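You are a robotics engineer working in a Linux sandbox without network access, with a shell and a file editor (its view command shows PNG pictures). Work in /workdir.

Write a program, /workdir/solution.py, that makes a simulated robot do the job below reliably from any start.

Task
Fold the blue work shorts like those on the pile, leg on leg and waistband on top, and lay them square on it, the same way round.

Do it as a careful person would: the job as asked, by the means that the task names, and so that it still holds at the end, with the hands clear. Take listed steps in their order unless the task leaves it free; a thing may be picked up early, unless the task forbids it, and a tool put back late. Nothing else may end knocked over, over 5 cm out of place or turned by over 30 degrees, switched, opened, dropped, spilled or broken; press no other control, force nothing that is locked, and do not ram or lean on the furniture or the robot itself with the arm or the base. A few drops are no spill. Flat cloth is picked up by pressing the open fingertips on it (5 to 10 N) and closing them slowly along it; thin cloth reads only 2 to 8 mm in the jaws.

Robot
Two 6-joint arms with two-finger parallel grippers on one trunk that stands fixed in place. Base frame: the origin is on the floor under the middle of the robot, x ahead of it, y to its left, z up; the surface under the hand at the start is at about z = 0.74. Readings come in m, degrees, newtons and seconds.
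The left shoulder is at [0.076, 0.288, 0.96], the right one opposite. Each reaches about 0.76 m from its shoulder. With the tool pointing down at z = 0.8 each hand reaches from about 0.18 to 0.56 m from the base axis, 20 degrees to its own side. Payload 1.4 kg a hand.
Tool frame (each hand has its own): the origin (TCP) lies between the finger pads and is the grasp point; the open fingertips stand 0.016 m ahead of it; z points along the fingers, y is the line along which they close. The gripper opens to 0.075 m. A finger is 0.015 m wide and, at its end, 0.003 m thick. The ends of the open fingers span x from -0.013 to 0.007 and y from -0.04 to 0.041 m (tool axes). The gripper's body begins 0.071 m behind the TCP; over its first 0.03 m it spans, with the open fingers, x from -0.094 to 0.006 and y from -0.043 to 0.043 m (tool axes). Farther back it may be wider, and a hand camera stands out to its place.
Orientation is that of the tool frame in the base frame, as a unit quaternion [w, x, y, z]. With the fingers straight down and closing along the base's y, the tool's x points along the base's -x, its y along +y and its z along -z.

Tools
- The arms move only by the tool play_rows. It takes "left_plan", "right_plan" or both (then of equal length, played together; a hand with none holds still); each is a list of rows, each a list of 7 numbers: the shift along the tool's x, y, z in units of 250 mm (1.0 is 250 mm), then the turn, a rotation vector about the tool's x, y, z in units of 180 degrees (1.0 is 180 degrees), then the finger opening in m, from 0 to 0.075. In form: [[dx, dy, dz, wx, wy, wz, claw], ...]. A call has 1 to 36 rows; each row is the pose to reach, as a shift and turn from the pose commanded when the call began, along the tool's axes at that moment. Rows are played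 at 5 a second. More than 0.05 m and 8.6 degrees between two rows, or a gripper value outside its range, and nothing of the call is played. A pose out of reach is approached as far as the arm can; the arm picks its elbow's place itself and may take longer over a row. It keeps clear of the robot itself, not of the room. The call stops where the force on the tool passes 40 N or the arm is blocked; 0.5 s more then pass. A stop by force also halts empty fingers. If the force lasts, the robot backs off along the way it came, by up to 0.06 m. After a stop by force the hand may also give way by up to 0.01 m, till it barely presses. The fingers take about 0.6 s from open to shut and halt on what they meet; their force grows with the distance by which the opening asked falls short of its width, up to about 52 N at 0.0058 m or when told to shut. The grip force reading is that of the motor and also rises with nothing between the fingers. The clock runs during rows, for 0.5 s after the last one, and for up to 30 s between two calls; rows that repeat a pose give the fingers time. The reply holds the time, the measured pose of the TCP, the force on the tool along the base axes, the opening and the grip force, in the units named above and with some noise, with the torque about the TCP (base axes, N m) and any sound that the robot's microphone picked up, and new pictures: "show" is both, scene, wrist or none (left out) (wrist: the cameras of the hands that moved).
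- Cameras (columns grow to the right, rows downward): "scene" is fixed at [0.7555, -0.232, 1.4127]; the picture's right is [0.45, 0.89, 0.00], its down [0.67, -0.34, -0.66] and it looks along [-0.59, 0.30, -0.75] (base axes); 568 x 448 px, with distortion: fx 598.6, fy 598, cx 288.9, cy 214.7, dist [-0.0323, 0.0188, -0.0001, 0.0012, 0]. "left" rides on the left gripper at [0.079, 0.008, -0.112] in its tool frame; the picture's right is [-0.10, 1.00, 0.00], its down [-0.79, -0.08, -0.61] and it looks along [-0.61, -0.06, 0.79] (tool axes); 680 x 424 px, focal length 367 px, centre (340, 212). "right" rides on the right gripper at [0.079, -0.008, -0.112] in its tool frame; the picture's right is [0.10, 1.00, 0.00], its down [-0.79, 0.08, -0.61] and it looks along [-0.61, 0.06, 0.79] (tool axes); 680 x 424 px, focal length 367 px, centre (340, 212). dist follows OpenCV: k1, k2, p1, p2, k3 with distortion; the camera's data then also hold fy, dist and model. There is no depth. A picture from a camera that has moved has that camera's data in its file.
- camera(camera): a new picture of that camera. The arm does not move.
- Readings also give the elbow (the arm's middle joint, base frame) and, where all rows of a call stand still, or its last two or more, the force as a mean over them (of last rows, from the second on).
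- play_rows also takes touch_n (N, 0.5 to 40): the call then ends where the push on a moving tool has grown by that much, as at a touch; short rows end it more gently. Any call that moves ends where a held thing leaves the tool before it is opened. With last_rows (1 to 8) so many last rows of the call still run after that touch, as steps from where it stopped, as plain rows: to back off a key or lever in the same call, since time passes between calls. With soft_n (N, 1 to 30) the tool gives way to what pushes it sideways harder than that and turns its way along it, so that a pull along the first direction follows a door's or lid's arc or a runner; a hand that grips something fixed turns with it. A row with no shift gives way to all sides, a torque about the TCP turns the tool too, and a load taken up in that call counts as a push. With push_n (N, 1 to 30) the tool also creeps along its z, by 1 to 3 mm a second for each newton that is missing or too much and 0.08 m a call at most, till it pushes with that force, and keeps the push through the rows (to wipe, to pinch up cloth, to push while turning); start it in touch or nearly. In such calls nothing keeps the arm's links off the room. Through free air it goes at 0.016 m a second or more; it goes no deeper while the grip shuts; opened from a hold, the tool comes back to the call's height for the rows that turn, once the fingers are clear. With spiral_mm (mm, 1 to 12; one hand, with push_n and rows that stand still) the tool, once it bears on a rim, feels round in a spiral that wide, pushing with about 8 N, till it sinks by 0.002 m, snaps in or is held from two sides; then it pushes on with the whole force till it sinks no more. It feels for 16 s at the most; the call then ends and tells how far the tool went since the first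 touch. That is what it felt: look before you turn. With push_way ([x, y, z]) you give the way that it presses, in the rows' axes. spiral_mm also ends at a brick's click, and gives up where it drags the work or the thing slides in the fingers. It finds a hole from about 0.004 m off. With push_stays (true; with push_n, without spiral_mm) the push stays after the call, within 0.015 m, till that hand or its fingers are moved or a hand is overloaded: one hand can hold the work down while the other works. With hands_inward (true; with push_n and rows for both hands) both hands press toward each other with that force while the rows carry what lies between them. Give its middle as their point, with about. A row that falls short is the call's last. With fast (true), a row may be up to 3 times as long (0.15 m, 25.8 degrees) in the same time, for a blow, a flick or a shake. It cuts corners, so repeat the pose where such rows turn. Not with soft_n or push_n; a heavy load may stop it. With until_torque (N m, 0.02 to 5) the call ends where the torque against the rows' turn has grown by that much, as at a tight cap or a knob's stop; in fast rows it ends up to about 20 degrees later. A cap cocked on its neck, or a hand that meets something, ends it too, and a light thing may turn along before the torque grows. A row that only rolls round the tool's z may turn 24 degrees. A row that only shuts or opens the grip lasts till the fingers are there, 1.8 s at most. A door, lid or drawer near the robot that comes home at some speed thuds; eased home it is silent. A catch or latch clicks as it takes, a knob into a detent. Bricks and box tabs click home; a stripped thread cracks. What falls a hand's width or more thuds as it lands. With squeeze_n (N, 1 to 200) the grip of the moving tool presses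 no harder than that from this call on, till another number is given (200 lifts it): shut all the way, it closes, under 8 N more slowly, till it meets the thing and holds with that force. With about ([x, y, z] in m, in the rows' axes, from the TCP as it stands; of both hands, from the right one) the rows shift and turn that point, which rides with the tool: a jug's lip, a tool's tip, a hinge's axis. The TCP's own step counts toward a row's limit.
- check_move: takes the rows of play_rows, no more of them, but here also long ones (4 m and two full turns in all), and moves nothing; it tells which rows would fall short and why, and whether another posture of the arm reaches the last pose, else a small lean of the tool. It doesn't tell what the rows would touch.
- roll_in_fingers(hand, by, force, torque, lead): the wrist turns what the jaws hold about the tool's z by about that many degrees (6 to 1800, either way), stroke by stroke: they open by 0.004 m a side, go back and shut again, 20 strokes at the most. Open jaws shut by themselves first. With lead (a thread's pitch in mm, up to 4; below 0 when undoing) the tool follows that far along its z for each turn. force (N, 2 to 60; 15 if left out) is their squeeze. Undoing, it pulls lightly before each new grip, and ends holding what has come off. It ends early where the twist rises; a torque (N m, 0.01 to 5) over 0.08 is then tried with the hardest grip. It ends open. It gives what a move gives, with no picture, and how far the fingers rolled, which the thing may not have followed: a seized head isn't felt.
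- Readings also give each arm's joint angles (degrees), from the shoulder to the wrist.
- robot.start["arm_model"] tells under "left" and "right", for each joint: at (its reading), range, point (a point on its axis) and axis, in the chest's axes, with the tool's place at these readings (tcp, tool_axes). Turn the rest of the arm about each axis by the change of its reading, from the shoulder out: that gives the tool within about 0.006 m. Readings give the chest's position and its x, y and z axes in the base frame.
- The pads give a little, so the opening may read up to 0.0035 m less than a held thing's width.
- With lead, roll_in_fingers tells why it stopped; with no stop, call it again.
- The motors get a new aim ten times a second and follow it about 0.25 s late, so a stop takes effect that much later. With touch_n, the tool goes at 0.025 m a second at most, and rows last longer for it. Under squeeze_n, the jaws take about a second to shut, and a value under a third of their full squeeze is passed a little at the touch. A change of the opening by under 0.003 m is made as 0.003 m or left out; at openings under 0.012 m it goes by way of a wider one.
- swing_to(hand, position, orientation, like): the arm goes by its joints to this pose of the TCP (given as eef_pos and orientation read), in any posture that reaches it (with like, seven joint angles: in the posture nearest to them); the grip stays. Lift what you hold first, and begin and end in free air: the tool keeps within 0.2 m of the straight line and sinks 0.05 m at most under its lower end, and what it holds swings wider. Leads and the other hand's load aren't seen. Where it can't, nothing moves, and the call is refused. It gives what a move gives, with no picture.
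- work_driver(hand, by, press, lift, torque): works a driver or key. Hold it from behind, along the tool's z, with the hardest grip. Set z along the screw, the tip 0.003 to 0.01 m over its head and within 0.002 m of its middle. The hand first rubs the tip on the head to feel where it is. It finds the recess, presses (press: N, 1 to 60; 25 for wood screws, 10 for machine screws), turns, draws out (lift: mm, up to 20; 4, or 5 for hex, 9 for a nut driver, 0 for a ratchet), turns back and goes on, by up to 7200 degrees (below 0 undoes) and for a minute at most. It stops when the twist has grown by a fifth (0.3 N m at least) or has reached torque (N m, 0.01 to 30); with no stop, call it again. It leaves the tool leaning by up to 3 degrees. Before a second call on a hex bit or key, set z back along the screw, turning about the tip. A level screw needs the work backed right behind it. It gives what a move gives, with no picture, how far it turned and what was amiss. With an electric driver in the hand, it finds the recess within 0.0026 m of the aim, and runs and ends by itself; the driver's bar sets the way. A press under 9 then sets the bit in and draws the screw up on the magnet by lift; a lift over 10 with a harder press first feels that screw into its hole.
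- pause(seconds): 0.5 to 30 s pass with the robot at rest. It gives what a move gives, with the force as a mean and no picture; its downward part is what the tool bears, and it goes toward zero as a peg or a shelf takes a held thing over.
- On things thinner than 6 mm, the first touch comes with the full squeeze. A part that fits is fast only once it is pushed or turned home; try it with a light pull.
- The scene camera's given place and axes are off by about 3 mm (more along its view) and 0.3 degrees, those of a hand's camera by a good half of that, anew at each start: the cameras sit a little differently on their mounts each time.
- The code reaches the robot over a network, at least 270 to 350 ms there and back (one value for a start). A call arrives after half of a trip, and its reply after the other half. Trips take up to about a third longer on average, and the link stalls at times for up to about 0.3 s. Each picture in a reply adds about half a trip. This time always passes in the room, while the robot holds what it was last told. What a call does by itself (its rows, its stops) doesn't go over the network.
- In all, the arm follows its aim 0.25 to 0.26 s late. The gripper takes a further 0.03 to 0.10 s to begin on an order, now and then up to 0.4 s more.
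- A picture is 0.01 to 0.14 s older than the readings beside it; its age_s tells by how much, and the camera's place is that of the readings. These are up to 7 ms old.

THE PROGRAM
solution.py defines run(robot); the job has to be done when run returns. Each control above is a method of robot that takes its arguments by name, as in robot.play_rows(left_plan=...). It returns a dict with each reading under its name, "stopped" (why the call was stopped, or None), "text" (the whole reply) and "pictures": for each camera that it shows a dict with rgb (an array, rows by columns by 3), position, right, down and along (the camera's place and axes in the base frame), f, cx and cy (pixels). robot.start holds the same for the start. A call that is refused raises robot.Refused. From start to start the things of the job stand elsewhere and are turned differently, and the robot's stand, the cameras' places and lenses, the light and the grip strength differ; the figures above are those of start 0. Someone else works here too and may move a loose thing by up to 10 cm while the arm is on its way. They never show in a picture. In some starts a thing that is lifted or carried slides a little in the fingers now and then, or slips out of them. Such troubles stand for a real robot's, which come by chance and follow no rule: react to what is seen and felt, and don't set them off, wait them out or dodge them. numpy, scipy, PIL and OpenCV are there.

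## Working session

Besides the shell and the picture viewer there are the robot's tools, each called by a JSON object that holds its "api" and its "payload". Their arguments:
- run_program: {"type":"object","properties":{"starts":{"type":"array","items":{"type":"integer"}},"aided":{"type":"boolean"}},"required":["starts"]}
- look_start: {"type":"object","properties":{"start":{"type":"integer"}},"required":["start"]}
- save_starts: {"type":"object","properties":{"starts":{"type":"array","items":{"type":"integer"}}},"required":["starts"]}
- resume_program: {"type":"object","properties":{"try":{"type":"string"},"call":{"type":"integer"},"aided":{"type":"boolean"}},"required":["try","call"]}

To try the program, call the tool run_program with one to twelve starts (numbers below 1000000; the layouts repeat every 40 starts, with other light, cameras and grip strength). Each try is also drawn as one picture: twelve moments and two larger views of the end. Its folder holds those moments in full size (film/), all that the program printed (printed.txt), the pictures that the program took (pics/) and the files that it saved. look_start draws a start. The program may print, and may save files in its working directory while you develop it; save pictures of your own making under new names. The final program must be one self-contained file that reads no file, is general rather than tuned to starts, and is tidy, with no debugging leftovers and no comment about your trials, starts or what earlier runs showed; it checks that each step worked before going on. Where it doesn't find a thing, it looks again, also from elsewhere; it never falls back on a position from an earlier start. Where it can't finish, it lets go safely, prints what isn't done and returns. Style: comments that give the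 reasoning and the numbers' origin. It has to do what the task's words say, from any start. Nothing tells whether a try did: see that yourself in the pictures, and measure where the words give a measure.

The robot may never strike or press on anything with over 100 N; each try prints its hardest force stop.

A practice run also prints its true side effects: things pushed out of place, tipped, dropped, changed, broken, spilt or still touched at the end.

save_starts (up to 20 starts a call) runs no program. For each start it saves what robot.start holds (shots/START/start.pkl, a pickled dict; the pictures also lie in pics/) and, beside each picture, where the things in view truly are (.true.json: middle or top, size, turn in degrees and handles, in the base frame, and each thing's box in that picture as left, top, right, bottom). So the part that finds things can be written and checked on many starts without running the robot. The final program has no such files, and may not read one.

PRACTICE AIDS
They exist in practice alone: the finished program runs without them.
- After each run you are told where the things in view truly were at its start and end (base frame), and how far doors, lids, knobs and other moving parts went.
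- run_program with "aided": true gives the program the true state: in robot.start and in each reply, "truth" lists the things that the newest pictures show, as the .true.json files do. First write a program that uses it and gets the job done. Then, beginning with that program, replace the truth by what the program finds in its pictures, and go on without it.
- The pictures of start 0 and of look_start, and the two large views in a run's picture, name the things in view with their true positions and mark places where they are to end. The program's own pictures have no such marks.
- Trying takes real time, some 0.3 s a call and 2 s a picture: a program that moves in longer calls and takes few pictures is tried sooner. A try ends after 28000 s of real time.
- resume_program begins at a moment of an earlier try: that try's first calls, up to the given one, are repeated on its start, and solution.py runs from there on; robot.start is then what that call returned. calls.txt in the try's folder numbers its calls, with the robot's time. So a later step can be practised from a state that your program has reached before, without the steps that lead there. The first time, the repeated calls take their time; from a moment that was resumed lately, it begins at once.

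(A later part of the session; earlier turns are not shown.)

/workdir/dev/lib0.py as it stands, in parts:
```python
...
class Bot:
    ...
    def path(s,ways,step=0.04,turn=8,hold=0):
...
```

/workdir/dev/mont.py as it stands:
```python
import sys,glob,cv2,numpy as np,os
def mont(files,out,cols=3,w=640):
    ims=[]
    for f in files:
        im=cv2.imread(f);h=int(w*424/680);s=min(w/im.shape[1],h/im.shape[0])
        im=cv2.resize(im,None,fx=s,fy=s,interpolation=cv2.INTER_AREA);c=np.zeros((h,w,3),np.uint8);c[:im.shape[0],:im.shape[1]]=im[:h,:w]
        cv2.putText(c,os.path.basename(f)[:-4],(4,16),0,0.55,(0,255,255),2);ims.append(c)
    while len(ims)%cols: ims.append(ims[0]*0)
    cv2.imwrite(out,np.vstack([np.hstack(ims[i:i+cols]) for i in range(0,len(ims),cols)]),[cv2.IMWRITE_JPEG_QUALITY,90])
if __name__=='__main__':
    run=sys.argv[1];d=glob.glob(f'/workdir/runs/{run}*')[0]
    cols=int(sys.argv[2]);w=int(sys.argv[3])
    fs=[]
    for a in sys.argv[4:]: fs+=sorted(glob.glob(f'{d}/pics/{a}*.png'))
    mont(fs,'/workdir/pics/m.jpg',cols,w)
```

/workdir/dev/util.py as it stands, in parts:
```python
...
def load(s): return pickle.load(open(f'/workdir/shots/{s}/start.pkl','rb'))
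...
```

{"api": "run_program", "payload": {"starts": [9,6,4,0], "aided": true}}

```text
start 9: the program ran to its end; ended at 44 s after 22 calls; force stops 0; side effects: none; picture: runs/005_start9/film.png
truly, at the start (base frame, m): blue work shorts middle [0.426, 0.0, 0.743], its own corners (two of the hem, then the upper outer ends) [[0.685, -0.3, 0.746], [0.641, 0.333, 0.746], [0.171, 0.181, 0.747], [0.199, -0.211, 0.751]], the middle of its top edge [0.185, -0.017, 0.742], 100% lying open; folded blue shorts middle [0.402, -0.512, 0.764], turned -90.0 degrees; folded blue shorts middle [0.382, -0.513, 0.748], turned -93.0 degrees
truly, at the end (base frame, m): blue work shorts middle [0.426, 0.0, 0.743], its own corners (two of the hem, then the upper outer ends) [[0.685, -0.3, 0.746], [0.641, 0.333, 0.746], [0.171, 0.181, 0.747], [0.199, -0.211, 0.751]], the middle of its top edge [0.185, -0.017, 0.742], 100% lying open; folded blue shorts middle [0.402, -0.512, 0.764], turned -90.0 degrees; folded blue shorts middle [0.382, -0.513, 0.748], turned -93.0 degrees
9.9] stop=None
[35.0|43] go right p=[ 0.3299 -0.4557  0.9667] err=[-20.1  -5.7  -3.3] rot=[-0.3  0.  -8.3] F=[-1.1, 1.4, -0.8] gap=0.0749 gf=0.1 q=[-22.6, 12.1, 0.0, 94.1, 73.6, 90.2, -64.3] stop=None
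[37.4|46] go left p=[0.2084 0.4814 0.942 ] err=[-41.6 -18.6  -8. ] rot=[-0.5  0.2 13.6] F=[0.3, 0.1, 0.0] gap=0.0749 gf=0.1 q=[-38.4, 5.3, 0.0, 110.1, 72.1, 96.6, -44.4] stop=None
[37.4|46] go right p=[ 0.2263 -0.4947  0.9469] err=[-23.7   5.3  -3.1] rot=[ 0.5  0.1 -7.4] F=[1.7, -0.6, 0.5] gap=0.0749 gf=0.0 q=[-37.2, 8.3, 0.0, 105.6, 73.0, 97.3, -49.4] stop=None
[40.6|51] go left p=[0.2456 0.2043 1.0213] err=[ 25.6 -15.7  -8.7] rot=[-0.5  0.1 14.1] F=[-1.3, 0.3, -0.5] gap=0.0749 gf=0.1 q=[20.1, -5.7, 0.0, 100.6, 85.0, 89.6, 34.3] stop=None
[40.6|51] go right p=[ 0.2316 -0.2158  1.0244] err=[11.6  4.2 -5.6] rot=[ 0.3 -0.1 -7.8] F=[-0.7, -0.6, -0.6] gap=0.0749 gf=0.0 q=[19.8, -8.8, 0.0, 102.6, 86.0, 89.7, 27.6] stop=None
left [0.18  0.2   0.755] left hand would fall short: row 2 (row 2: the arm would meet the robot's body; short by 0.011 m and 0.0 degrees; no clear posture reaches the last pose from here; it does with the tool turned by [-13.0, 8.0, 0.0] degrees about the base axes)
left [0.15  0.2   0.755] left hand would fall short: row 2 (row 2: the arm would meet the robot's body; short by 0.011 m and 0.0 degrees; no clear posture reaches the last pose from here; it does with the tool turned by [-13.0, 8.0, 0.0] degrees about the base axes)
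left [0.12  0.2   0.755] left hand would fall short: row 2 (row 2: the arm would meet the robot's body; short by 0.065 m and 0.0 degrees; no clear posture reaches the last pose from here)
left [0.18  0.1   0.755] left hand would fall short: row 2 (row 2: the arm would meet the robot's body; short by 0.009 m and 0.0 degrees; no clear posture reaches the last pose from here; it does with the tool turned by [-13.0, 8.0, 0.0] degrees about the base axes)
left [0.18  0.    0.755] every row is in reach
left [0.18  0.28  0.755] left hand would fall short: row 2 (row 2: the arm would meet the robot's body; short by 0.016 m and 0.0 degrees; no clear posture reaches the last pose from here; it does with the tool turned by [-13.0, 8.0, 0.0] degrees about the base axes)
left [0.18  0.28  0.755] left hand would fall short: row 2 (row 2: the arm would meet the robot's body; short by 0.076 m and 0.0 degrees; no clear posture reaches the last pose from here; it does with the tool turned by [-7.0, 29.0, 0.0] degrees about the base axes)

start 6: the program ran to its end; ended at 45 s after 22 calls; force stops 0; side effects: none; picture: runs/005_start6/film.png
truly, at the start (base frame, m): blue work shorts middle [0.426, 0.0, 0.743], its own corners (two of the hem, then the upper outer ends) [[0.685, -0.3, 0.746], [0.641, 0.333, 0.746], [0.171, 0.181, 0.747], [0.199, -0.211, 0.751]], the middle of its top edge [0.185, -0.017, 0.742], 100% lying open; folded blue shorts middle [0.388, -0.521, 0.764], turned -95.0 degrees; folded blue shorts middle [0.369, -0.514, 0.748], turned -98.0 degrees
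truly, at the end (base frame, m): blue work shorts middle [0.426, 0.0, 0.743], its own corners (two of the hem, then the upper outer ends) [[0.685, -0.3, 0.746], [0.641, 0.333, 0.746], [0.171, 0.181, 0.747], [0.199, -0.211, 0.751]], the middle of its top edge [0.185, -0.017, 0.742], 100% lying open; folded blue shorts middle [0.388, -0.521, 0.764], turned -95.0 degrees; folded blue shorts middle [0.369, -0.514, 0.748], turned -98.0 degrees
9.9, -60.0] stop=None
[36.1|46] go right p=[ 0.3313 -0.455   0.9672] err=[-18.7  -5.   -2.8] rot=[-0.1 -0.  -8.1] F=[1.8, -0.8, 0.5] gap=0.075 gf=0.0 q=[-22.4, 12.4, 0.0, 93.8, 73.8, 90.0, -64.4] stop=None
[38.5|50] go left p=[0.2047 0.4805 0.9415] err=[-45.3 -19.5  -8.5] rot=[-0.5  0.2 13.9] F=[1.3, 0.7, 0.6] gap=0.075 gf=0.0 q=[-38.8, 4.6, 0.0, 111.1, 71.8, 96.7, -44.4] stop=None
[38.5|50] go right p=[ 0.225  -0.4914  0.9464] err=[-25.    8.6  -3.6] rot=[ 0.4 -0.  -7.9] F=[0.9, 0.2, 0.4] gap=0.075 gf=0.2 q=[-37.0, 7.8, 0.0, 106.4, 72.6, 97.2, -48.6] stop=None
[41.8|54] go left p=[0.2455 0.2025 1.021 ] err=[ 25.5 -17.5  -9. ] rot=[-0.3  0.1 14.8] F=[-1.0, 0.1, -1.3] gap=0.075 gf=0.1 q=[20.5, -5.7, 0.0, 100.6, 84.9, 89.7, 35.4] stop=None
[41.8|54] go right p=[ 0.2338 -0.2116  1.0239] err=[13.8  8.4 -6.1] rot=[ 0.5 -0.2 -7.9] F=[-0.9, -0.2, -0.7] gap=0.075 gf=0.0 q=[20.5, -8.2, 0.0, 102.2, 85.6, 89.6, 28.4] stop=None
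left [0.18  0.2   0.755] left hand would fall short: row 2 (row 2: the arm would meet the robot's body; short by 0.009 m and 0.0 degrees; no clear posture reaches the last pose from here; it does with the tool turned by [-13.0, 8.0, 0.0] degrees about the base axes)
left [0.15  0.2   0.755] left hand would fall short: row 2 (row 2: the arm would meet the robot's body; short by 0.009 m and 0.0 degrees; no clear posture reaches the last pose from here; it does with the tool turned by [-13.0, 8.0, 0.0] degrees about the base axes)
left [0.12  0.2   0.755] left hand would fall short: row 2 (row 2: the arm would meet the robot's body; short by 0.067 m and 0.0 degrees; no clear posture reaches the last pose from here)
left [0.18  0.1   0.755] left hand would fall short: row 2 (row 2: the arm would meet the robot's body; short by 0.009 m and 0.0 degrees; no clear posture reaches the last pose from here; it does with the tool turned by [-13.0, 8.0, 0.0] degrees about the base axes)
left [0.18  0.    0.755] every row is in reach
left [0.18  0.28  0.755] left hand would fall short: row 2 (row 2: the arm would meet the robot's body; short by 0.016 m and 0.0 degrees; no clear posture reaches the last pose from here; it does with the tool turned by [-13.0, 8.0, 0.0] degrees about the base axes)
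left [0.18  0.28  0.755] left hand would fall short: row 2 (row 2: the arm would meet the robot's body; short by 0.076 m and 0.0 degrees; no clear posture reaches the last pose from here; it does with the tool turned by [-8.0, 29.0, 0.0] degrees about the base axes)

start 4: the program ran to its end; ended at 45 s after 22 calls; force stops 0; side effects: none; picture: runs/005_start4/film.png
truly, at the start (base frame, m): blue work shorts middle [0.426, 0.0, 0.743], its own corners (two of the hem, then the upper outer ends) [[0.685, -0.3, 0.746], [0.641, 0.333, 0.746], [0.171, 0.181, 0.747], [0.199, -0.211, 0.751]], the middle of its top edge [0.185, -0.017, 0.742], 100% lying open; folded blue shorts middle [0.372, -0.513, 0.764], turned -93.0 degrees; folded blue shorts middle [0.351, -0.509, 0.748], turned -96.0 degrees
truly, at the end (base frame, m): blue work shorts middle [0.426, 0.0, 0.743], its own corners (two of the hem, then the upper outer ends) [[0.685, -0.3, 0.746], [0.641, 0.333, 0.746], [0.171, 0.181, 0.747], [0.199, -0.211, 0.751]], the middle of its top edge [0.185, -0.017, 0.742], 100% lying open; folded blue shorts middle [0.372, -0.513, 0.764], turned -93.0 degrees; folded blue shorts middle [0.351, -0.509, 0.748], turned -96.0 degrees
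1, -58.7] stop=None
[35.9|48] go right p=[ 0.3307 -0.4562  0.9653] err=[-19.3  -6.2  -4.7] rot=[-0.1 -0.2 -8.3] F=[-1.2, 0.5, -1.8] gap=0.075 gf=0.0 q=[-22.7, 12.3, 0.0, 94.3, 73.2, 90.0, -64.4] stop=None
[38.3|52] go left p=[0.203  0.4788 0.9412] err=[-47.  -21.2  -8.8] rot=[-0.5  0.2 14.9] F=[1.4, -0.1, 0.8] gap=0.075 gf=0.0 q=[-38.9, 4.4, 0.0, 111.4, 71.9, 96.6, -43.6] stop=None
[38.3|52] go right p=[ 0.2252 -0.4945  0.9463] err=[-24.8   5.5  -3.7] rot=[ 0.7  0.3 -7.8] F=[1.7, -0.7, 0.8] gap=0.075 gf=0.0 q=[-37.4, 8.4, 0.0, 105.7, 72.9, 97.2, -49.3] stop=None
[41.7|55] go left p=[0.2489 0.201  1.0216] err=[ 28.9 -19.   -8.4] rot=[-0.3 -0.1 15.5] F=[-1.5, 1.4, -1.7] gap=0.075 gf=0.1 q=[20.5, -5.0, 0.0, 100.0, 84.9, 89.7, 36.0] stop=None
[41.7|55] go right p=[ 0.2337 -0.2131  1.0261] err=[13.7  6.9 -3.9] rot=[ 0.2  0.1 -8.1] F=[-0.4, -0.4, -0.7] gap=0.075 gf=0.1 q=[20.2, -7.9, 0.0, 101.4, 86.5, 89.7, 28.2] stop=None
left [0.18  0.2   0.755] left hand would fall short: row 2 (row 2: the arm would meet the robot's body; short by 0.009 m and 0.0 degrees; no clear posture reaches the last pose from here; it does with the tool turned by [-13.0, 7.0, 0.0] degrees about the base axes)
left [0.15  0.2   0.755] left hand would fall short: row 2 (row 2: the arm would meet the robot's body; short by 0.008 m and 0.0 degrees; no clear posture reaches the last pose from here; it does with the tool turned by [-13.0, 7.0, 0.0] degrees about the base axes)
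left [0.12  0.2   0.755] left hand would fall short: row 2 (row 2: the arm would meet the robot's body; short by 0.06 m and 0.0 degrees; no clear posture reaches the last pose from here)
left [0.18  0.1   0.755] left hand would fall short: row 2 (row 2: the arm would meet the robot's body; short by 0.008 m and 0.0 degrees; no clear posture reaches the last pose from here; it does with the tool turned by [-13.0, 7.0, 0.0] degrees about the base axes)
left [0.18  0.    0.755] every row is in reach
left [0.18  0.28  0.755] left hand would fall short: row 2 (row 2: the arm would meet the robot's body; short by 0.013 m and 0.0 degrees; no clear posture reaches the last pose from here; it does with the tool turned by [-13.0, 7.0, 0.0] degrees about the base axes)
left [0.18  0.28  0.755] left hand would fall short: row 2 (row 2: the arm would meet the robot's body; short by 0.073 m and 0.0 degrees; no clear posture reaches the last pose from here; it does with the tool turned by [-8.0, 29.0, 0.0] degrees about the base axes)

start 0: the program ran to its end; ended at 43 s after 22 calls; force stops 0; side effects: none; picture: runs/005_start0/film.png
truly, at the start (base frame, m): blue work shorts middle [0.476, -0.05, 0.743], its own corners (two of the hem, then the upper outer ends) [[0.735, -0.35, 0.746], [0.691, 0.283, 0.746], [0.221, 0.131, 0.747], [0.249, -0.261, 0.751]], the middle of its top edge [0.235, -0.067, 0.742], 100% lying open; folded blue shorts middle [0.446, -0.565, 0.764], turned -101.0 degrees; folded blue shorts middle [0.431, -0.554, 0.748], turned -104.0 degrees
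truly, at the end (base frame, m): blue work shorts middle [0.476, -0.05, 0.743], its own corners (two of the hem, then the upper outer ends) [[0.735, -0.35, 0.746], [0.691, 0.283, 0.746], [0.221, 0.131, 0.747], [0.249, -0.261, 0.751]], the middle of its top edge [0.235, -0.067, 0.742], 100% lying open
 stop=None
[34.4|41] go right p=[ 0.3191 -0.4593  0.9649] err=[-30.9  -9.3  -5.1] rot=[ -0.3  -0.1 -13.2] F=[-0.7, 1.0, -0.3] gap=0.075 gf=0.0 q=[-24.2, 11.0, 0.0, 95.9, 72.9, 90.2, -61.0] stop=None
[36.7|45] go left p=[0.2051 0.481  0.9417] err=[-44.9 -19.   -8.3] rot=[-0.3  0.2 14.7] F=[1.5, 0.1, -0.2] gap=0.075 gf=0.1 q=[-38.9, 4.8, 0.0, 110.9, 71.9, 96.7, -43.7] stop=None
[36.7|45] go right p=[ 0.2114 -0.4834  0.9438] err=[-38.6  16.6  -6.2] rot=[  0.1   0.4 -12.9] F=[1.4, -0.7, 1.3] gap=0.075 gf=0.1 q=[-38.0, 5.7, 0.0, 109.4, 72.3, 97.1, -44.7] stop=None
[39.8|49] go left p=[0.2477 0.2029 1.0216] err=[ 27.7 -17.1  -8.4] rot=[-0.5  0.  14.9] F=[-0.1, 0.2, -0.8] gap=0.075 gf=0.1 q=[20.2, -5.3, 0.0, 100.2, 84.9, 89.7, 35.2] stop=None
[39.8|49] go right p=[ 0.2455 -0.2043  1.0237] err=[25.5 15.7 -6.3] rot=[  0.2   0.1 -13.2] F=[-0.6, -0.2, -0.2] gap=0.075 gf=0.0 q=[20.4, -5.5, 0.0, 99.9, 85.5, 89.8, 33.6] stop=None
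left [0.18  0.2   0.755] left hand would fall short: row 2 (row 2: the arm would meet the robot's body; short by 0.008 m and 0.0 degrees; no clear posture reaches the last pose from here; it does with the tool turned by [-13.0, 7.0, 0.0] degrees about the base axes)
left [0.15  0.2   0.755] left hand would fall short: row 2 (row 2: the arm would meet the robot's body; short by 0.008 m and 0.0 degrees; no clear posture reaches the last pose from here; it does with the tool turned by [-13.0, 7.0, 0.0] degrees about the base axes)
left [0.12  0.2   0.755] left hand would fall short: row 2 (row 2: the arm would meet the robot's body; short by 0.065 m and 0.0 degrees; no clear posture reaches the last pose from here)
left [0.18  0.1   0.755] left hand would fall short: row 2 (row 2: the arm would meet the robot's body; short by 0.008 m and 0.0 degrees; no clear posture reaches the last pose from here; it does with the tool turned by [-13.0, 7.0, 0.0] degrees about the base axes)
left [0.18  0.    0.755] every row is in reach
left [0.18  0.28  0.755] left hand would fall short: row 2 (row 2: the arm would meet the robot's body; short by 0.014 m and 0.0 degrees; no clear posture reaches the last pose from here; it does with the tool turned by [-13.0, 7.0, 0.0] degrees about the base axes)
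left [0.18  0.28  0.755] left hand would fall short: row 2 (row 2: the arm would meet the robot's body; short by 0.074 m and 0.0 degrees; no clear posture reaches the last pose from here; it does with the tool turned by [-8.0, 29.0, 0.0] degrees about the base axes)
```

```bash
cd /workdir/runs; ls -ld --time-style=full-iso */ ; for d in 00[5-9]*; do tail -n 12 $d/printed.txt | cut -c1-260; done | head -60
```

```text
drwxr-xr-x 3 agent agent 4096 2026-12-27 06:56:14.007588724 +0000 002_start1/
drwxr-xr-x 4 agent agent 4096 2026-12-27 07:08:17.487556233 +0000 004_start9/
drwxr-xr-x 4 agent agent 4096 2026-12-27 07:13:22.955542515 +0000 005_start0/
drwxr-xr-x 4 agent agent 4096 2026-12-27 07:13:30.287542186 +0000 005_start4/
drwxr-xr-x 4 agent agent 4096 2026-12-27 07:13:29.003542243 +0000 005_start6/
drwxr-xr-x 4 agent agent 4096 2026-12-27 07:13:24.883542428 +0000 005_start9/
[34.4|41] go right p=[ 0.3191 -0.4593  0.9649] err=[-30.9  -9.3  -5.1] rot=[ -0.3  -0.1 -13.2] F=[-0.7, 1.0, -0.3] gap=0.075 gf=0.0 q=[-24.2, 11.0, 0.0, 95.9, 72.9, 90.2, -61.0] stop=None
[36.7|45] go left p=[0.2051 0.481  0.9417] err=[-44.9 -19.   -8.3] rot=[-0.3  0.2 14.7] F=[1.5, 0.1, -0.2] gap=0.075 gf=0.1 q=[-38.9, 4.8, 0.0, 110.9, 71.9, 96.7, -43.7] stop=None
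[36.7|45] go right p=[ 0.2114 -0.4834  0.9438] err=[-38.6  16.6  -6.2] rot=[  0.1   0.4 -12.9] F=[1.4, -0.7, 1.3] gap=0.075 gf=0.1 q=[-38.0, 5.7, 0.0, 109.4, 72.3, 97.1, -44.7] stop=None
[39.8|49] go left p=[0.2477 0.2029 1.0216] err=[ 27.7 -17.1  -8.4] rot=[-0.5  0.  14.9] F=[-0.1, 0.2, -0.8] gap=0.075 gf=0.1 q=[20.2, -5.3, 0.0, 100.2, 84.9, 89.7, 35.2] stop=None
[39.8|49] go right p=[ 0.2455 -0.2043  1.0237] err=[25.5 15.7 -6.3] rot=[  0.2   0.1 -13.2] F=[-0.6, -0.2, -0.2] gap=0.075 gf=0.0 q=[20.4, -5.5, 0.0, 99.9, 85.5, 89.8, 33.6] stop=None
left [0.18  0.2   0.755] left hand would fall short: row 2 (row 2: the arm would meet the robot's body; short by 0.008 m and 0.0 degrees; no clear posture reaches the last pose from here; it does with the tool turned by [-13.0, 7.0, 0.0] degrees about the base
left [0.15  0.2   0.755] left hand would fall short: row 2 (row 2: the arm would meet the robot's body; short by 0.008 m and 0.0 degrees; no clear posture reaches the last pose from here; it does with the tool turned by [-13.0, 7.0, 0.0] degrees about the base
left [0.12  0.2   0.755] left hand would fall short: row 2 (row 2: the arm would meet the robot's body; short by 0.065 m and 0.0 degrees; no clear posture reaches the last pose from here)
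left [0.18  0.1   0.755] left hand would fall short: row 2 (row 2: the arm would meet the robot's body; short by 0.008 m and 0.0 degrees; no clear posture reaches the last pose from here; it does with the tool turned by [-13.0, 7.0, 0.0] degrees about the base
left [0.18  0.    0.755] every row is in reach
left [0.18  0.28  0.755] left hand would fall short: row 2 (row 2: the arm would meet the robot's body; short by 0.014 m and 0.0 degrees; no clear posture reaches the last pose from here; it does with the tool turned by [-13.0, 7.0, 0.0] degrees about the base
left [0.18  0.28  0.755] left hand would fall short: row 2 (row 2: the arm would meet the robot's body; short by 0.074 m and 0.0 degrees; no clear posture reaches the last pose from here; it does with the tool turned by [-8.0, 29.0, 0.0] degrees about the base
[35.9|48] go right p=[ 0.3307 -0.4562  0.9653] err=[-19.3  -6.2  -4.7] rot=[-0.1 -0.2 -8.3] F=[-1.2, 0.5, -1.8] gap=0.075 gf=0.0 q=[-22.7, 12.3, 0.0, 94.3, 73.2, 90.0, -64.4] stop=None
[38.3|52] go left p=[0.203  0.4788 0.9412] err=[-47.  -21.2  -8.8] rot=[-0.5  0.2 14.9] F=[1.4, -0.1, 0.8] gap=0.075 gf=0.0 q=[-38.9, 4.4, 0.0, 111.4, 71.9, 96.6, -43.6] stop=None
[38.3|52] go right p=[ 0.2252 -0.4945  0.9463] err=[-24.8   5.5  -3.7] rot=[ 0.7  0.3 -7.8] F=[1.7, -0.7, 0.8] gap=0.075 gf=0.0 q=[-37.4, 8.4, 0.0, 105.7, 72.9, 97.2, -49.3] stop=None
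[41.7|55] go left p=[0.2489 0.201  1.0216] err=[ 28.9 -19.   -8.4] rot=[-0.3 -0.1 15.5] F=[-1.5, 1.4, -1.7] gap=0.075 gf=0.1 q=[20.5, -5.0, 0.0, 100.0, 84.9, 89.7, 36.0] stop=None
[41.7|55] go right p=[ 0.2337 -0.2131  1.0261] err=[13.7  6.9 -3.9] rot=[ 0.2  0.1 -8.1] F=[-0.4, -0.4, -0.7] gap=0.075 gf=0.1 q=[20.2, -7.9, 0.0, 101.4, 86.5, 89.7, 28.2] stop=None
left [0.18  0.2   0.755] left hand would fall short: row 2 (row 2: the arm would meet the robot's body; short by 0.009 m and 0.0 degrees; no clear posture reaches the last pose from here; it does with the tool turned by [-13.0, 7.0, 0.0] degrees about the base
left [0.15  0.2   0.755] left hand would fall short: row 2 (row 2: the arm would meet the robot's body; short by 0.008 m and 0.0 degrees; no clear posture reaches the last pose from here; it does with the tool turned by [-13.0, 7.0, 0.0] degrees about the base
left [0.12  0.2   0.755] left hand would fall short: row 2 (row 2: the arm would meet the robot's body; short by 0.06 m and 0.0 degrees; no clear posture reaches the last pose from here)
left [0.18  0.1   0.755] left hand would fall short: row 2 (row 2: the arm would meet the robot's body; short by 0.008 m and 0.0 degrees; no clear posture reaches the last pose from here; it does with the tool turned by [-13.0, 7.0, 0.0] degrees about the base
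left [0.18  0.    0.755] every row is in reach
left [0.18  0.28  0.755] left hand would fall short: row 2 (row 2: the arm would meet the robot's body; short by 0.013 m and 0.0 degrees; no clear posture reaches the last pose from here; it does with the tool turned by [-13.0, 7.0, 0.0] degrees about the base
left [0.18  0.28  0.755] left hand would fall short: row 2 (row 2: the arm would meet the robot's body; short by 0.073 m and 0.0 degrees; no clear posture reaches the last pose from here; it does with the tool turned by [-8.0, 29.0, 0.0] degrees about the base
[36.1|46] go right p=[ 0.3313 -0.455   0.9672] err=[-18.7  -5.   -2.8] rot=[-0.1 -0.  -8.1] F=[1.8, -0.8, 0.5] gap=0.075 gf=0.0 q=[-22.4, 12.4, 0.0, 93.8, 73.8, 90.0, -64.4] stop=None
[38.5|50] go left p=[0.2047 0.4805 0.9415] err=[-45.3 -19.5  -8.5] rot=[-0.5  0.2 13.9] F=[1.3, 0.7, 0.6] gap=0.075 gf=0.0 q=[-38.8, 4.6, 0.0, 111.1, 71.8, 96.7, -44.4] stop=None
[38.5|50] go right p=[ 0.225  -0.4914  0.9464] err=[-25.    8.6  -3.6] rot=[ 0.4 -0.  -7.9] F=[0.9, 0.2, 0.4] gap=0.075 gf=0.2 q=[-37.0, 7.8, 0.0, 106.4, 72.6, 97.2, -48.6] stop=None
[41.8|54] go left p=[0.2455 0.2025 1.021 ] err=[ 25.5 -17.5  -9. ] rot=[-0.3  0.1 14.8] F=[-1.0, 0.1, -1.3] gap=0.075 gf=0.1 q=[20.5, -5.7, 0.0, 100.6, 84.9, 89.7, 35.4] stop=None
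[41.8|54] go right p=[ 0.2338 -0.2116  1.0239] err=[13.8  8.4 -6.1] rot=[ 0.5 -0.2 -7.9] F=[-0.9, -0.2, -0.7] gap=0.075 gf=0.0 q=[20.5, -8.2, 0.0, 102.2, 85.6, 89.6, 28.4] stop=None
left [0.18  0.2   0.755] left hand would fall short: row 2 (row 2: the arm would meet the robot's body; short by 0.009 m and 0.0 degrees; no clear posture reaches the last pose from here; it does with the tool turned by [-13.0, 8.0, 0.0] degrees about the base
left [0.15  0.2   0.755] left hand would fall short: row 2 (row 2: the arm would meet the robot's body; short by 0.009 m and 0.0 degrees; no clear posture reaches the last pose from here; it does with the tool turned by [-13.0, 8.0, 0.0] degrees about the base
left [0.12  0.2   0.755] left hand would fall short: row 2 (row 2: the arm would meet the robot's body; short by 0.067 m and 0.0 degrees; no clear posture reaches the last pose from here)
left [0.18  0.1   0.755] left hand would fall short: row 2 (row 2: the arm would meet the robot's body; short by 0.009 m and 0.0 degrees; no clear posture reaches the last pose from here; it does with the tool turned by [-13.0, 8.0, 0.0] degrees about the base
left [0.18  0.    0.755] every row is in reach
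left [0.18  0.28  0.755] left hand would fall short: row 2 (row 2: the arm would meet the robot's body; short by 0.016 m and 0.0 degrees; no clear posture reaches the last pose from here; it does with the tool turned by [-13.0, 8.0, 0.0] degrees about the base
left [0.18  0.28  0.755] left hand would fall short: row 2 (row 2: the arm would meet the robot's body; short by 0.076 m and 0.0 degrees; no clear posture reaches the last pose from here; it does with the tool turned by [-8.0, 29.0, 0.0] degrees about the base
[35.0|43] go right p=[ 0.3299 -0.4557  0.9667] err=[-20.1  -5.7  -3.3] rot=[-0.3  0.  -8.3] F=[-1.1, 1.4, -0.8] gap=0.0749 gf=0.1 q=[-22.6, 12.1, 0.0, 94.1, 73.6, 90.2, -64.3] stop=None
[37.4|46] go left p=[0.2084 0.4814 0.942 ] err=[-41.6 -18.6  -8. ] rot=[-0.5  0.2 13.6] F=[0.3, 0.1, 0.0] gap=0.0749 gf=0.1 q=[-38.4, 5.3, 0.0, 110.1, 72.1, 96.6, -44.4] stop=None
[37.4|46] go right p=[ 0.2263 -0.4947  0.9469] err=[-23.7   5.3  -3.1] rot=[ 0.5  0.1 -7.4] F=[1.7, -0.6, 0.5] gap=0.0749 gf=0.0 q=[-37.2, 8.3, 0.0, 105.6, 73.0, 97.3, -49.4] stop=None
[40.6|51] go left p=[0.2456 0.2043 1.0213] err=[ 25.6 -15.7  -8.7] rot=[-0.5  0.1 14.1] F=[-1.3, 0.3, -0.5] gap=0.0749 gf=0.1 q=[20.1, -5.7, 0.0, 100.6, 85.0, 89.6, 34.3] stop=None
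[40.6|51] go right p=[ 0.2316 -0.2158  1.0244] err=[11.6  4.2 -5.6] rot=[ 0.3 -0.1 -7.8] F=[-0.7, -0.6, -0.6] gap=0.0749 gf=0.0 q=[19.8, -8.8, 0.0, 102.6, 86.0, 89.7, 27.6] stop=None
left [0.18  0.2   0.755] left hand would fall short: row 2 (row 2: the arm would meet the robot's body; short by 0.011 m and 0.0 degrees; no clear posture reaches the last pose from here; it does with the tool turned by [-13.0, 8.0, 0.0] degrees about the base
left [0.15  0.2   0.755] left hand would fall short: row 2 (row 2: the arm would meet the robot's body; short by 0.011 m and 0.0 degrees; no clear posture reaches the last pose from here; it does with the tool turned by [-13.0, 8.0, 0.0] degrees about the base
left [0.12  0.2   0.755] left hand would fall short: row 2 (row 2: the arm would meet the robot's body; short by 0.065 m and 0.0 degrees; no clear posture reaches the last pose from here)
left [0.18  0.1   0.755] left hand would fall short: row 2 (row 2: the arm would meet the robot's body; short by 0.009 m and 0.0 degrees; no clear posture reaches the last pose from here; it does with the tool turned by [-13.0, 8.0, 0.0] degrees about the base
left [0.18  0.    0.755] every row is in reach
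left [0.18  0.28  0.755] left hand would fall short: row 2 (row 2: the arm would meet the robot's body; short by 0.016 m and 0.0 degrees; no clear posture reaches the last pose from here; it does with the tool turned by [-13.0, 8.0, 0.0] degrees about the base
left [0.18  0.28  0.755] left hand would fall short: row 2 (row 2: the arm would meet the robot's body; short by 0.076 m and 0.0 degrees; no clear posture reaches the last pose from here; it does with the tool turned by [-7.0, 29.0, 0.0] degrees about the base
```

```bash
cd /workdir/runs/005_start9; grep -v "^left_\|^right_\|^chest\|^clock\|joints allow" printed.txt | cut -c1-210 | head -24; python3 -c "
import pickle
d=pickle.load(open('cal.pkl','rb'))
print([k for k in d[5]]); 
for i,r in enumerate(d[1:]): print(i,r['stopped'],r['text'].split('chest axes')[1][60:300])
"; cd ../..; python3 - <<'EOF'
import sys;sys.path.insert(0,'dev')
from mont import mont
import glob
mont(sorted(glob.glob('runs/005_start9/pics/0*_*t.png'))[2:],'pics/m.jpg',6,320)
EOF
```

```text
[1.9|3] go left p=[0.2206 0.2206 1.0297] err=[ 0.6  0.6 -0.3] rot=[ 0.1 -0.2 -0.2] F=[0.5, -0.2, 0.8] gap=0.0749 gf=0.0 q=[21.4, -10.5, 0.0, 102.7, 87.7, 90.2, 21.1] stop=None
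[1.9|3] go right p=[ 0.2218 -0.2199  1.0295] err=[ 1.8  0.1 -0.5] rot=[ 0.2 -0.1 -0. ] F=[0.8, 0.2, 1.0] gap=0.0749 gf=0.1 q=[21.2, -10.3, 0.0, 102.6, 87.5, 89.9, 21.2] stop=None
[3.9|5] go left p=[0.1989 0.2011 0.9809] err=[-1.1  1.1  0.9] rot=[-0.1 -0.3  0.1] F=[0.9, 0.3, -0.2] gap=0.0749 gf=0.1 q=[23.8, -2.1, 0.0, 110.7, 84.8, 84.0, 23.1] stop=None
[3.9|5] go right p=[ 0.2033 -0.201   0.9817] err=[ 3.3 -1.   1.7] rot=[-0.1 -0.4  0.1] F=[-0.5, -0.7, 0.8] gap=0.0749 gf=0.0 q=[23.6, -1.2, 0.0, 109.6, 85.1, 84.4, 22.8] stop=None
[6.5|8] go left p=[0.3473 0.2488 0.9828] err=[-2.7 -1.2  2.8] rot=[-0.1  0.1  0.2] F=[-1.7, -0.1, -1.5] gap=0.0749 gf=0.0 q=[12.6, 13.6, 0.0, 88.7, 77.9, 89.9, -17.2] stop=None
[6.5|8] go right p=[ 0.3496 -0.2455  0.9799] err=[-0.4  4.5 -0.1] rot=[0.1 0.1 0.1] F=[-0.8, -0.4, -0.2] gap=0.0749 gf=0.0 q=[13.1, 14.2, 0.0, 88.5, 77.4, 89.9, -17.0] stop=None
[9.3|11] go left p=[0.3985 0.3195 0.9788] err=[-1.5 -0.5 -1.2] rot=[-0.  -0.   0.4] F=[-0.6, 0.0, -0.7] gap=0.0749 gf=0.1 q=[3.5, 18.1, 0.0, 83.8, 78.1, 90.0, -66.2] stop=None
[9.3|11] go right p=[ 0.3989 -0.3196  0.9803] err=[-1.1  0.4  0.3] rot=[-0.  -0.2 -0.2] F=[-1.2, 0.0, -0.3] gap=0.0749 gf=0.1 q=[3.5, 18.1, 0.0, 83.5, 78.2, 90.1, -66.2] stop=None
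[11.7|15] go left p=[0.4984 0.2994 0.931 ] err=[-1.6 -0.6  1. ] rot=[-0.1 -0.4  0.6] F=[-2.4, 1.8, -0.7] gap=0.0749 gf=0.1 q=[5.8, 37.2, 0.0, 66.4, 76.1, 90.0, -93.6] stop=None
[11.7|15] go right p=[ 0.4989 -0.3024  0.9302] err=[-1.1 -2.4  0.2] rot=[ 0.2  0.  -0.3] F=[-1.1, -0.6, 0.6] gap=0.0749 gf=0.0 q=[5.4, 37.7, 0.0, 65.7, 76.6, 89.9, -94.3] stop=None
[14.5|18] go left p=[0.4508 0.2209 0.9018] err=[0.8 0.9 1.8] rot=[-0.5 -0.3 -0.2] F=[-2.4, 0.6, -0.2] gap=0.0749 gf=0.1 q=[19.4, 49.3, 0.0, 56.1, 85.6, 99.3, -39.9] stop=None
[14.5|18] go right p=[ 0.4515 -0.2198  0.9007] err=[1.5 0.2 0.7] rot=[0.3 0.  0.1] F=[-1.6, -0.5, -0.6] gap=0.0749 gf=0.1 q=[19.5, 50.2, 0.0, 55.0, 86.2, 99.4, -39.8] stop=None
[17.9|22] go left p=[0.5473 0.3002 0.8777] err=[-2.7  0.2 -2.3] rot=[ 0.1  0.4 -0.5] F=[3.5, -0.1, 0.6] gap=0.0749 gf=0.0 q=[0.0, 48.4, 0.0, 58.4, 58.5, 89.9, -0.4] stop=None
[17.9|22] go right p=[ 0.5494 -0.2987  0.8761] err=[-0.6  1.3 -3.9] rot=[-0.2  0.5  0.4] F=[-2.2, 0.7, 0.5] gap=0.0749 gf=0.0 q=[0.2, 49.2, 0.0, 57.4, 58.9, 90.1, -0.2] stop=None
[20.2|24] go left p=[0.6181 0.3181 0.8429] err=[-1.9 -1.9  2.9] rot=[ 0.1 -0.3  0. ] F=[0.0, -0.5, 0.0] gap=0.0749 gf=0.1 q=[-2.0, 52.0, 0.0, 63.1, 34.6, 89.0, -1.7] stop=None
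[20.2|24] go right p=[ 0.6196 -0.3176  0.844 ] err=[-0.4  2.4  4. ] rot=[ 0.  -0.1 -0.1] F=[0.8, 0.0, -0.8] gap=0.0749 gf=0.0 q=[-1.9, 52.5, 0.0, 61.9, 35.4, 89.1, -1.6] stop=None
[23.2|28] go left p=[0.4508 0.1195 0.9029] err=[ 0.8 -0.5  2.9] rot=[-0.  -0.1 -0.3] F=[-3.0, 1.1, 0.0] gap=0.0749 gf=0.1 q=[24.4, 49.9, 0.0, 50.8, 79.2, 90.0, 4.1] stop=None
[23.2|28] go right p=[ 0.4498 -0.1194  0.9025] err=[-0.2  0.6  2.5] rot=[-0.2 -0.   0.3] F=[-0.5, 0.5, -0.3] gap=0.0749 gf=0.0 q=[24.5, 49.9, 0.0, 51.0, 79.1, 90.2, 4.2] stop=None
[25.2|31] go left p=[0.3542 0.1083 0.9136] err=[54.2  8.3 -6.4] rot=[ 0.1  0.4 14.6] F=[3.2, -3.0, 0.5] gap=0.0749 gf=0.0 q=[34.4, 28.6, 0.0, 83.8, 67.9, 89.9, -11.0] stop=None
[25.2|31] go right p=[ 0.3323 -0.1079  0.9162] err=[32.3 -7.9 -3.8] rot=[-0.   0.  -8.5] F=[1.5, 2.3, 1.5] gap=0.0749 gf=0.1 q=[37.1, 24.1, 0.0, 89.8, 66.2, 90.0, -14.5] stop=None
left hand out of reach, approached as far as the arm can: row 4 (row 4: the arm would meet the other arm; short by 0.025 m and 6.0 degrees)
[28.4|34] go left p=[0.2848 0.1708 0.8407] err=[34.8 -9.2 -9.3] rot=[ 0.1  0.3 14. ] F=[1.2, -1.0, 0.2] gap=0.0749 gf=0.0 q=[23.9, 13.5, 0.0, 122.9, 44.0, 90.0, 37.9] stop=None
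[28.4|34] go right p=[ 0.2678 -0.1762  0.8467] err=[17.8  3.8 -3.3] rot=[-0.3  0.7 -7.3] F=[1.3, 0.4, 0.4] gap=0.0749 gf=0.0 q=[25.2, 10.2, 0.0, 125.5, 45.0, 90.0, 32.6] stop=None
[31.0|38] go left p=[0.3029 0.2158 0.9093] err=[ 22.9  -4.2 -10.7] rot=[ 0.4  0.6 13.8] F=[-0.3, -0.8, 0.3] gap=0.0749 gf=0.1 q=[10.3, 3.2, 0.0, 117.6, 59.9, 90.2, 64.2] stop=None
['stopped', 'text', 'clock', 'left_eef_pos', 'left_orientation', 'left_wrist_force', 'left_mean force', 'left_torque', 'left_finger_gap', 'left_grasp_force', 'left_joint angles', 'left_elbow', 'right_eef_pos', 'right_orientation', 'right_wrist_force', 'right_mean force', 'right_torque', 'right_finger_gap', 'right_grasp_force', 'right_joint angles', 'right_elbow', "left joints allow a turn about the tool's z of", "right joints allow a turn about the tool's z of", 'chest position', 'chest axes', 'truth', 'pictures']
0 None 
1 None 
2 None 
3 None 
4 None 
5 None 
6 None 
7 None 
8 None 
9 None 
10 None 
11 None 
12 None 
13 None 
14 None 
```

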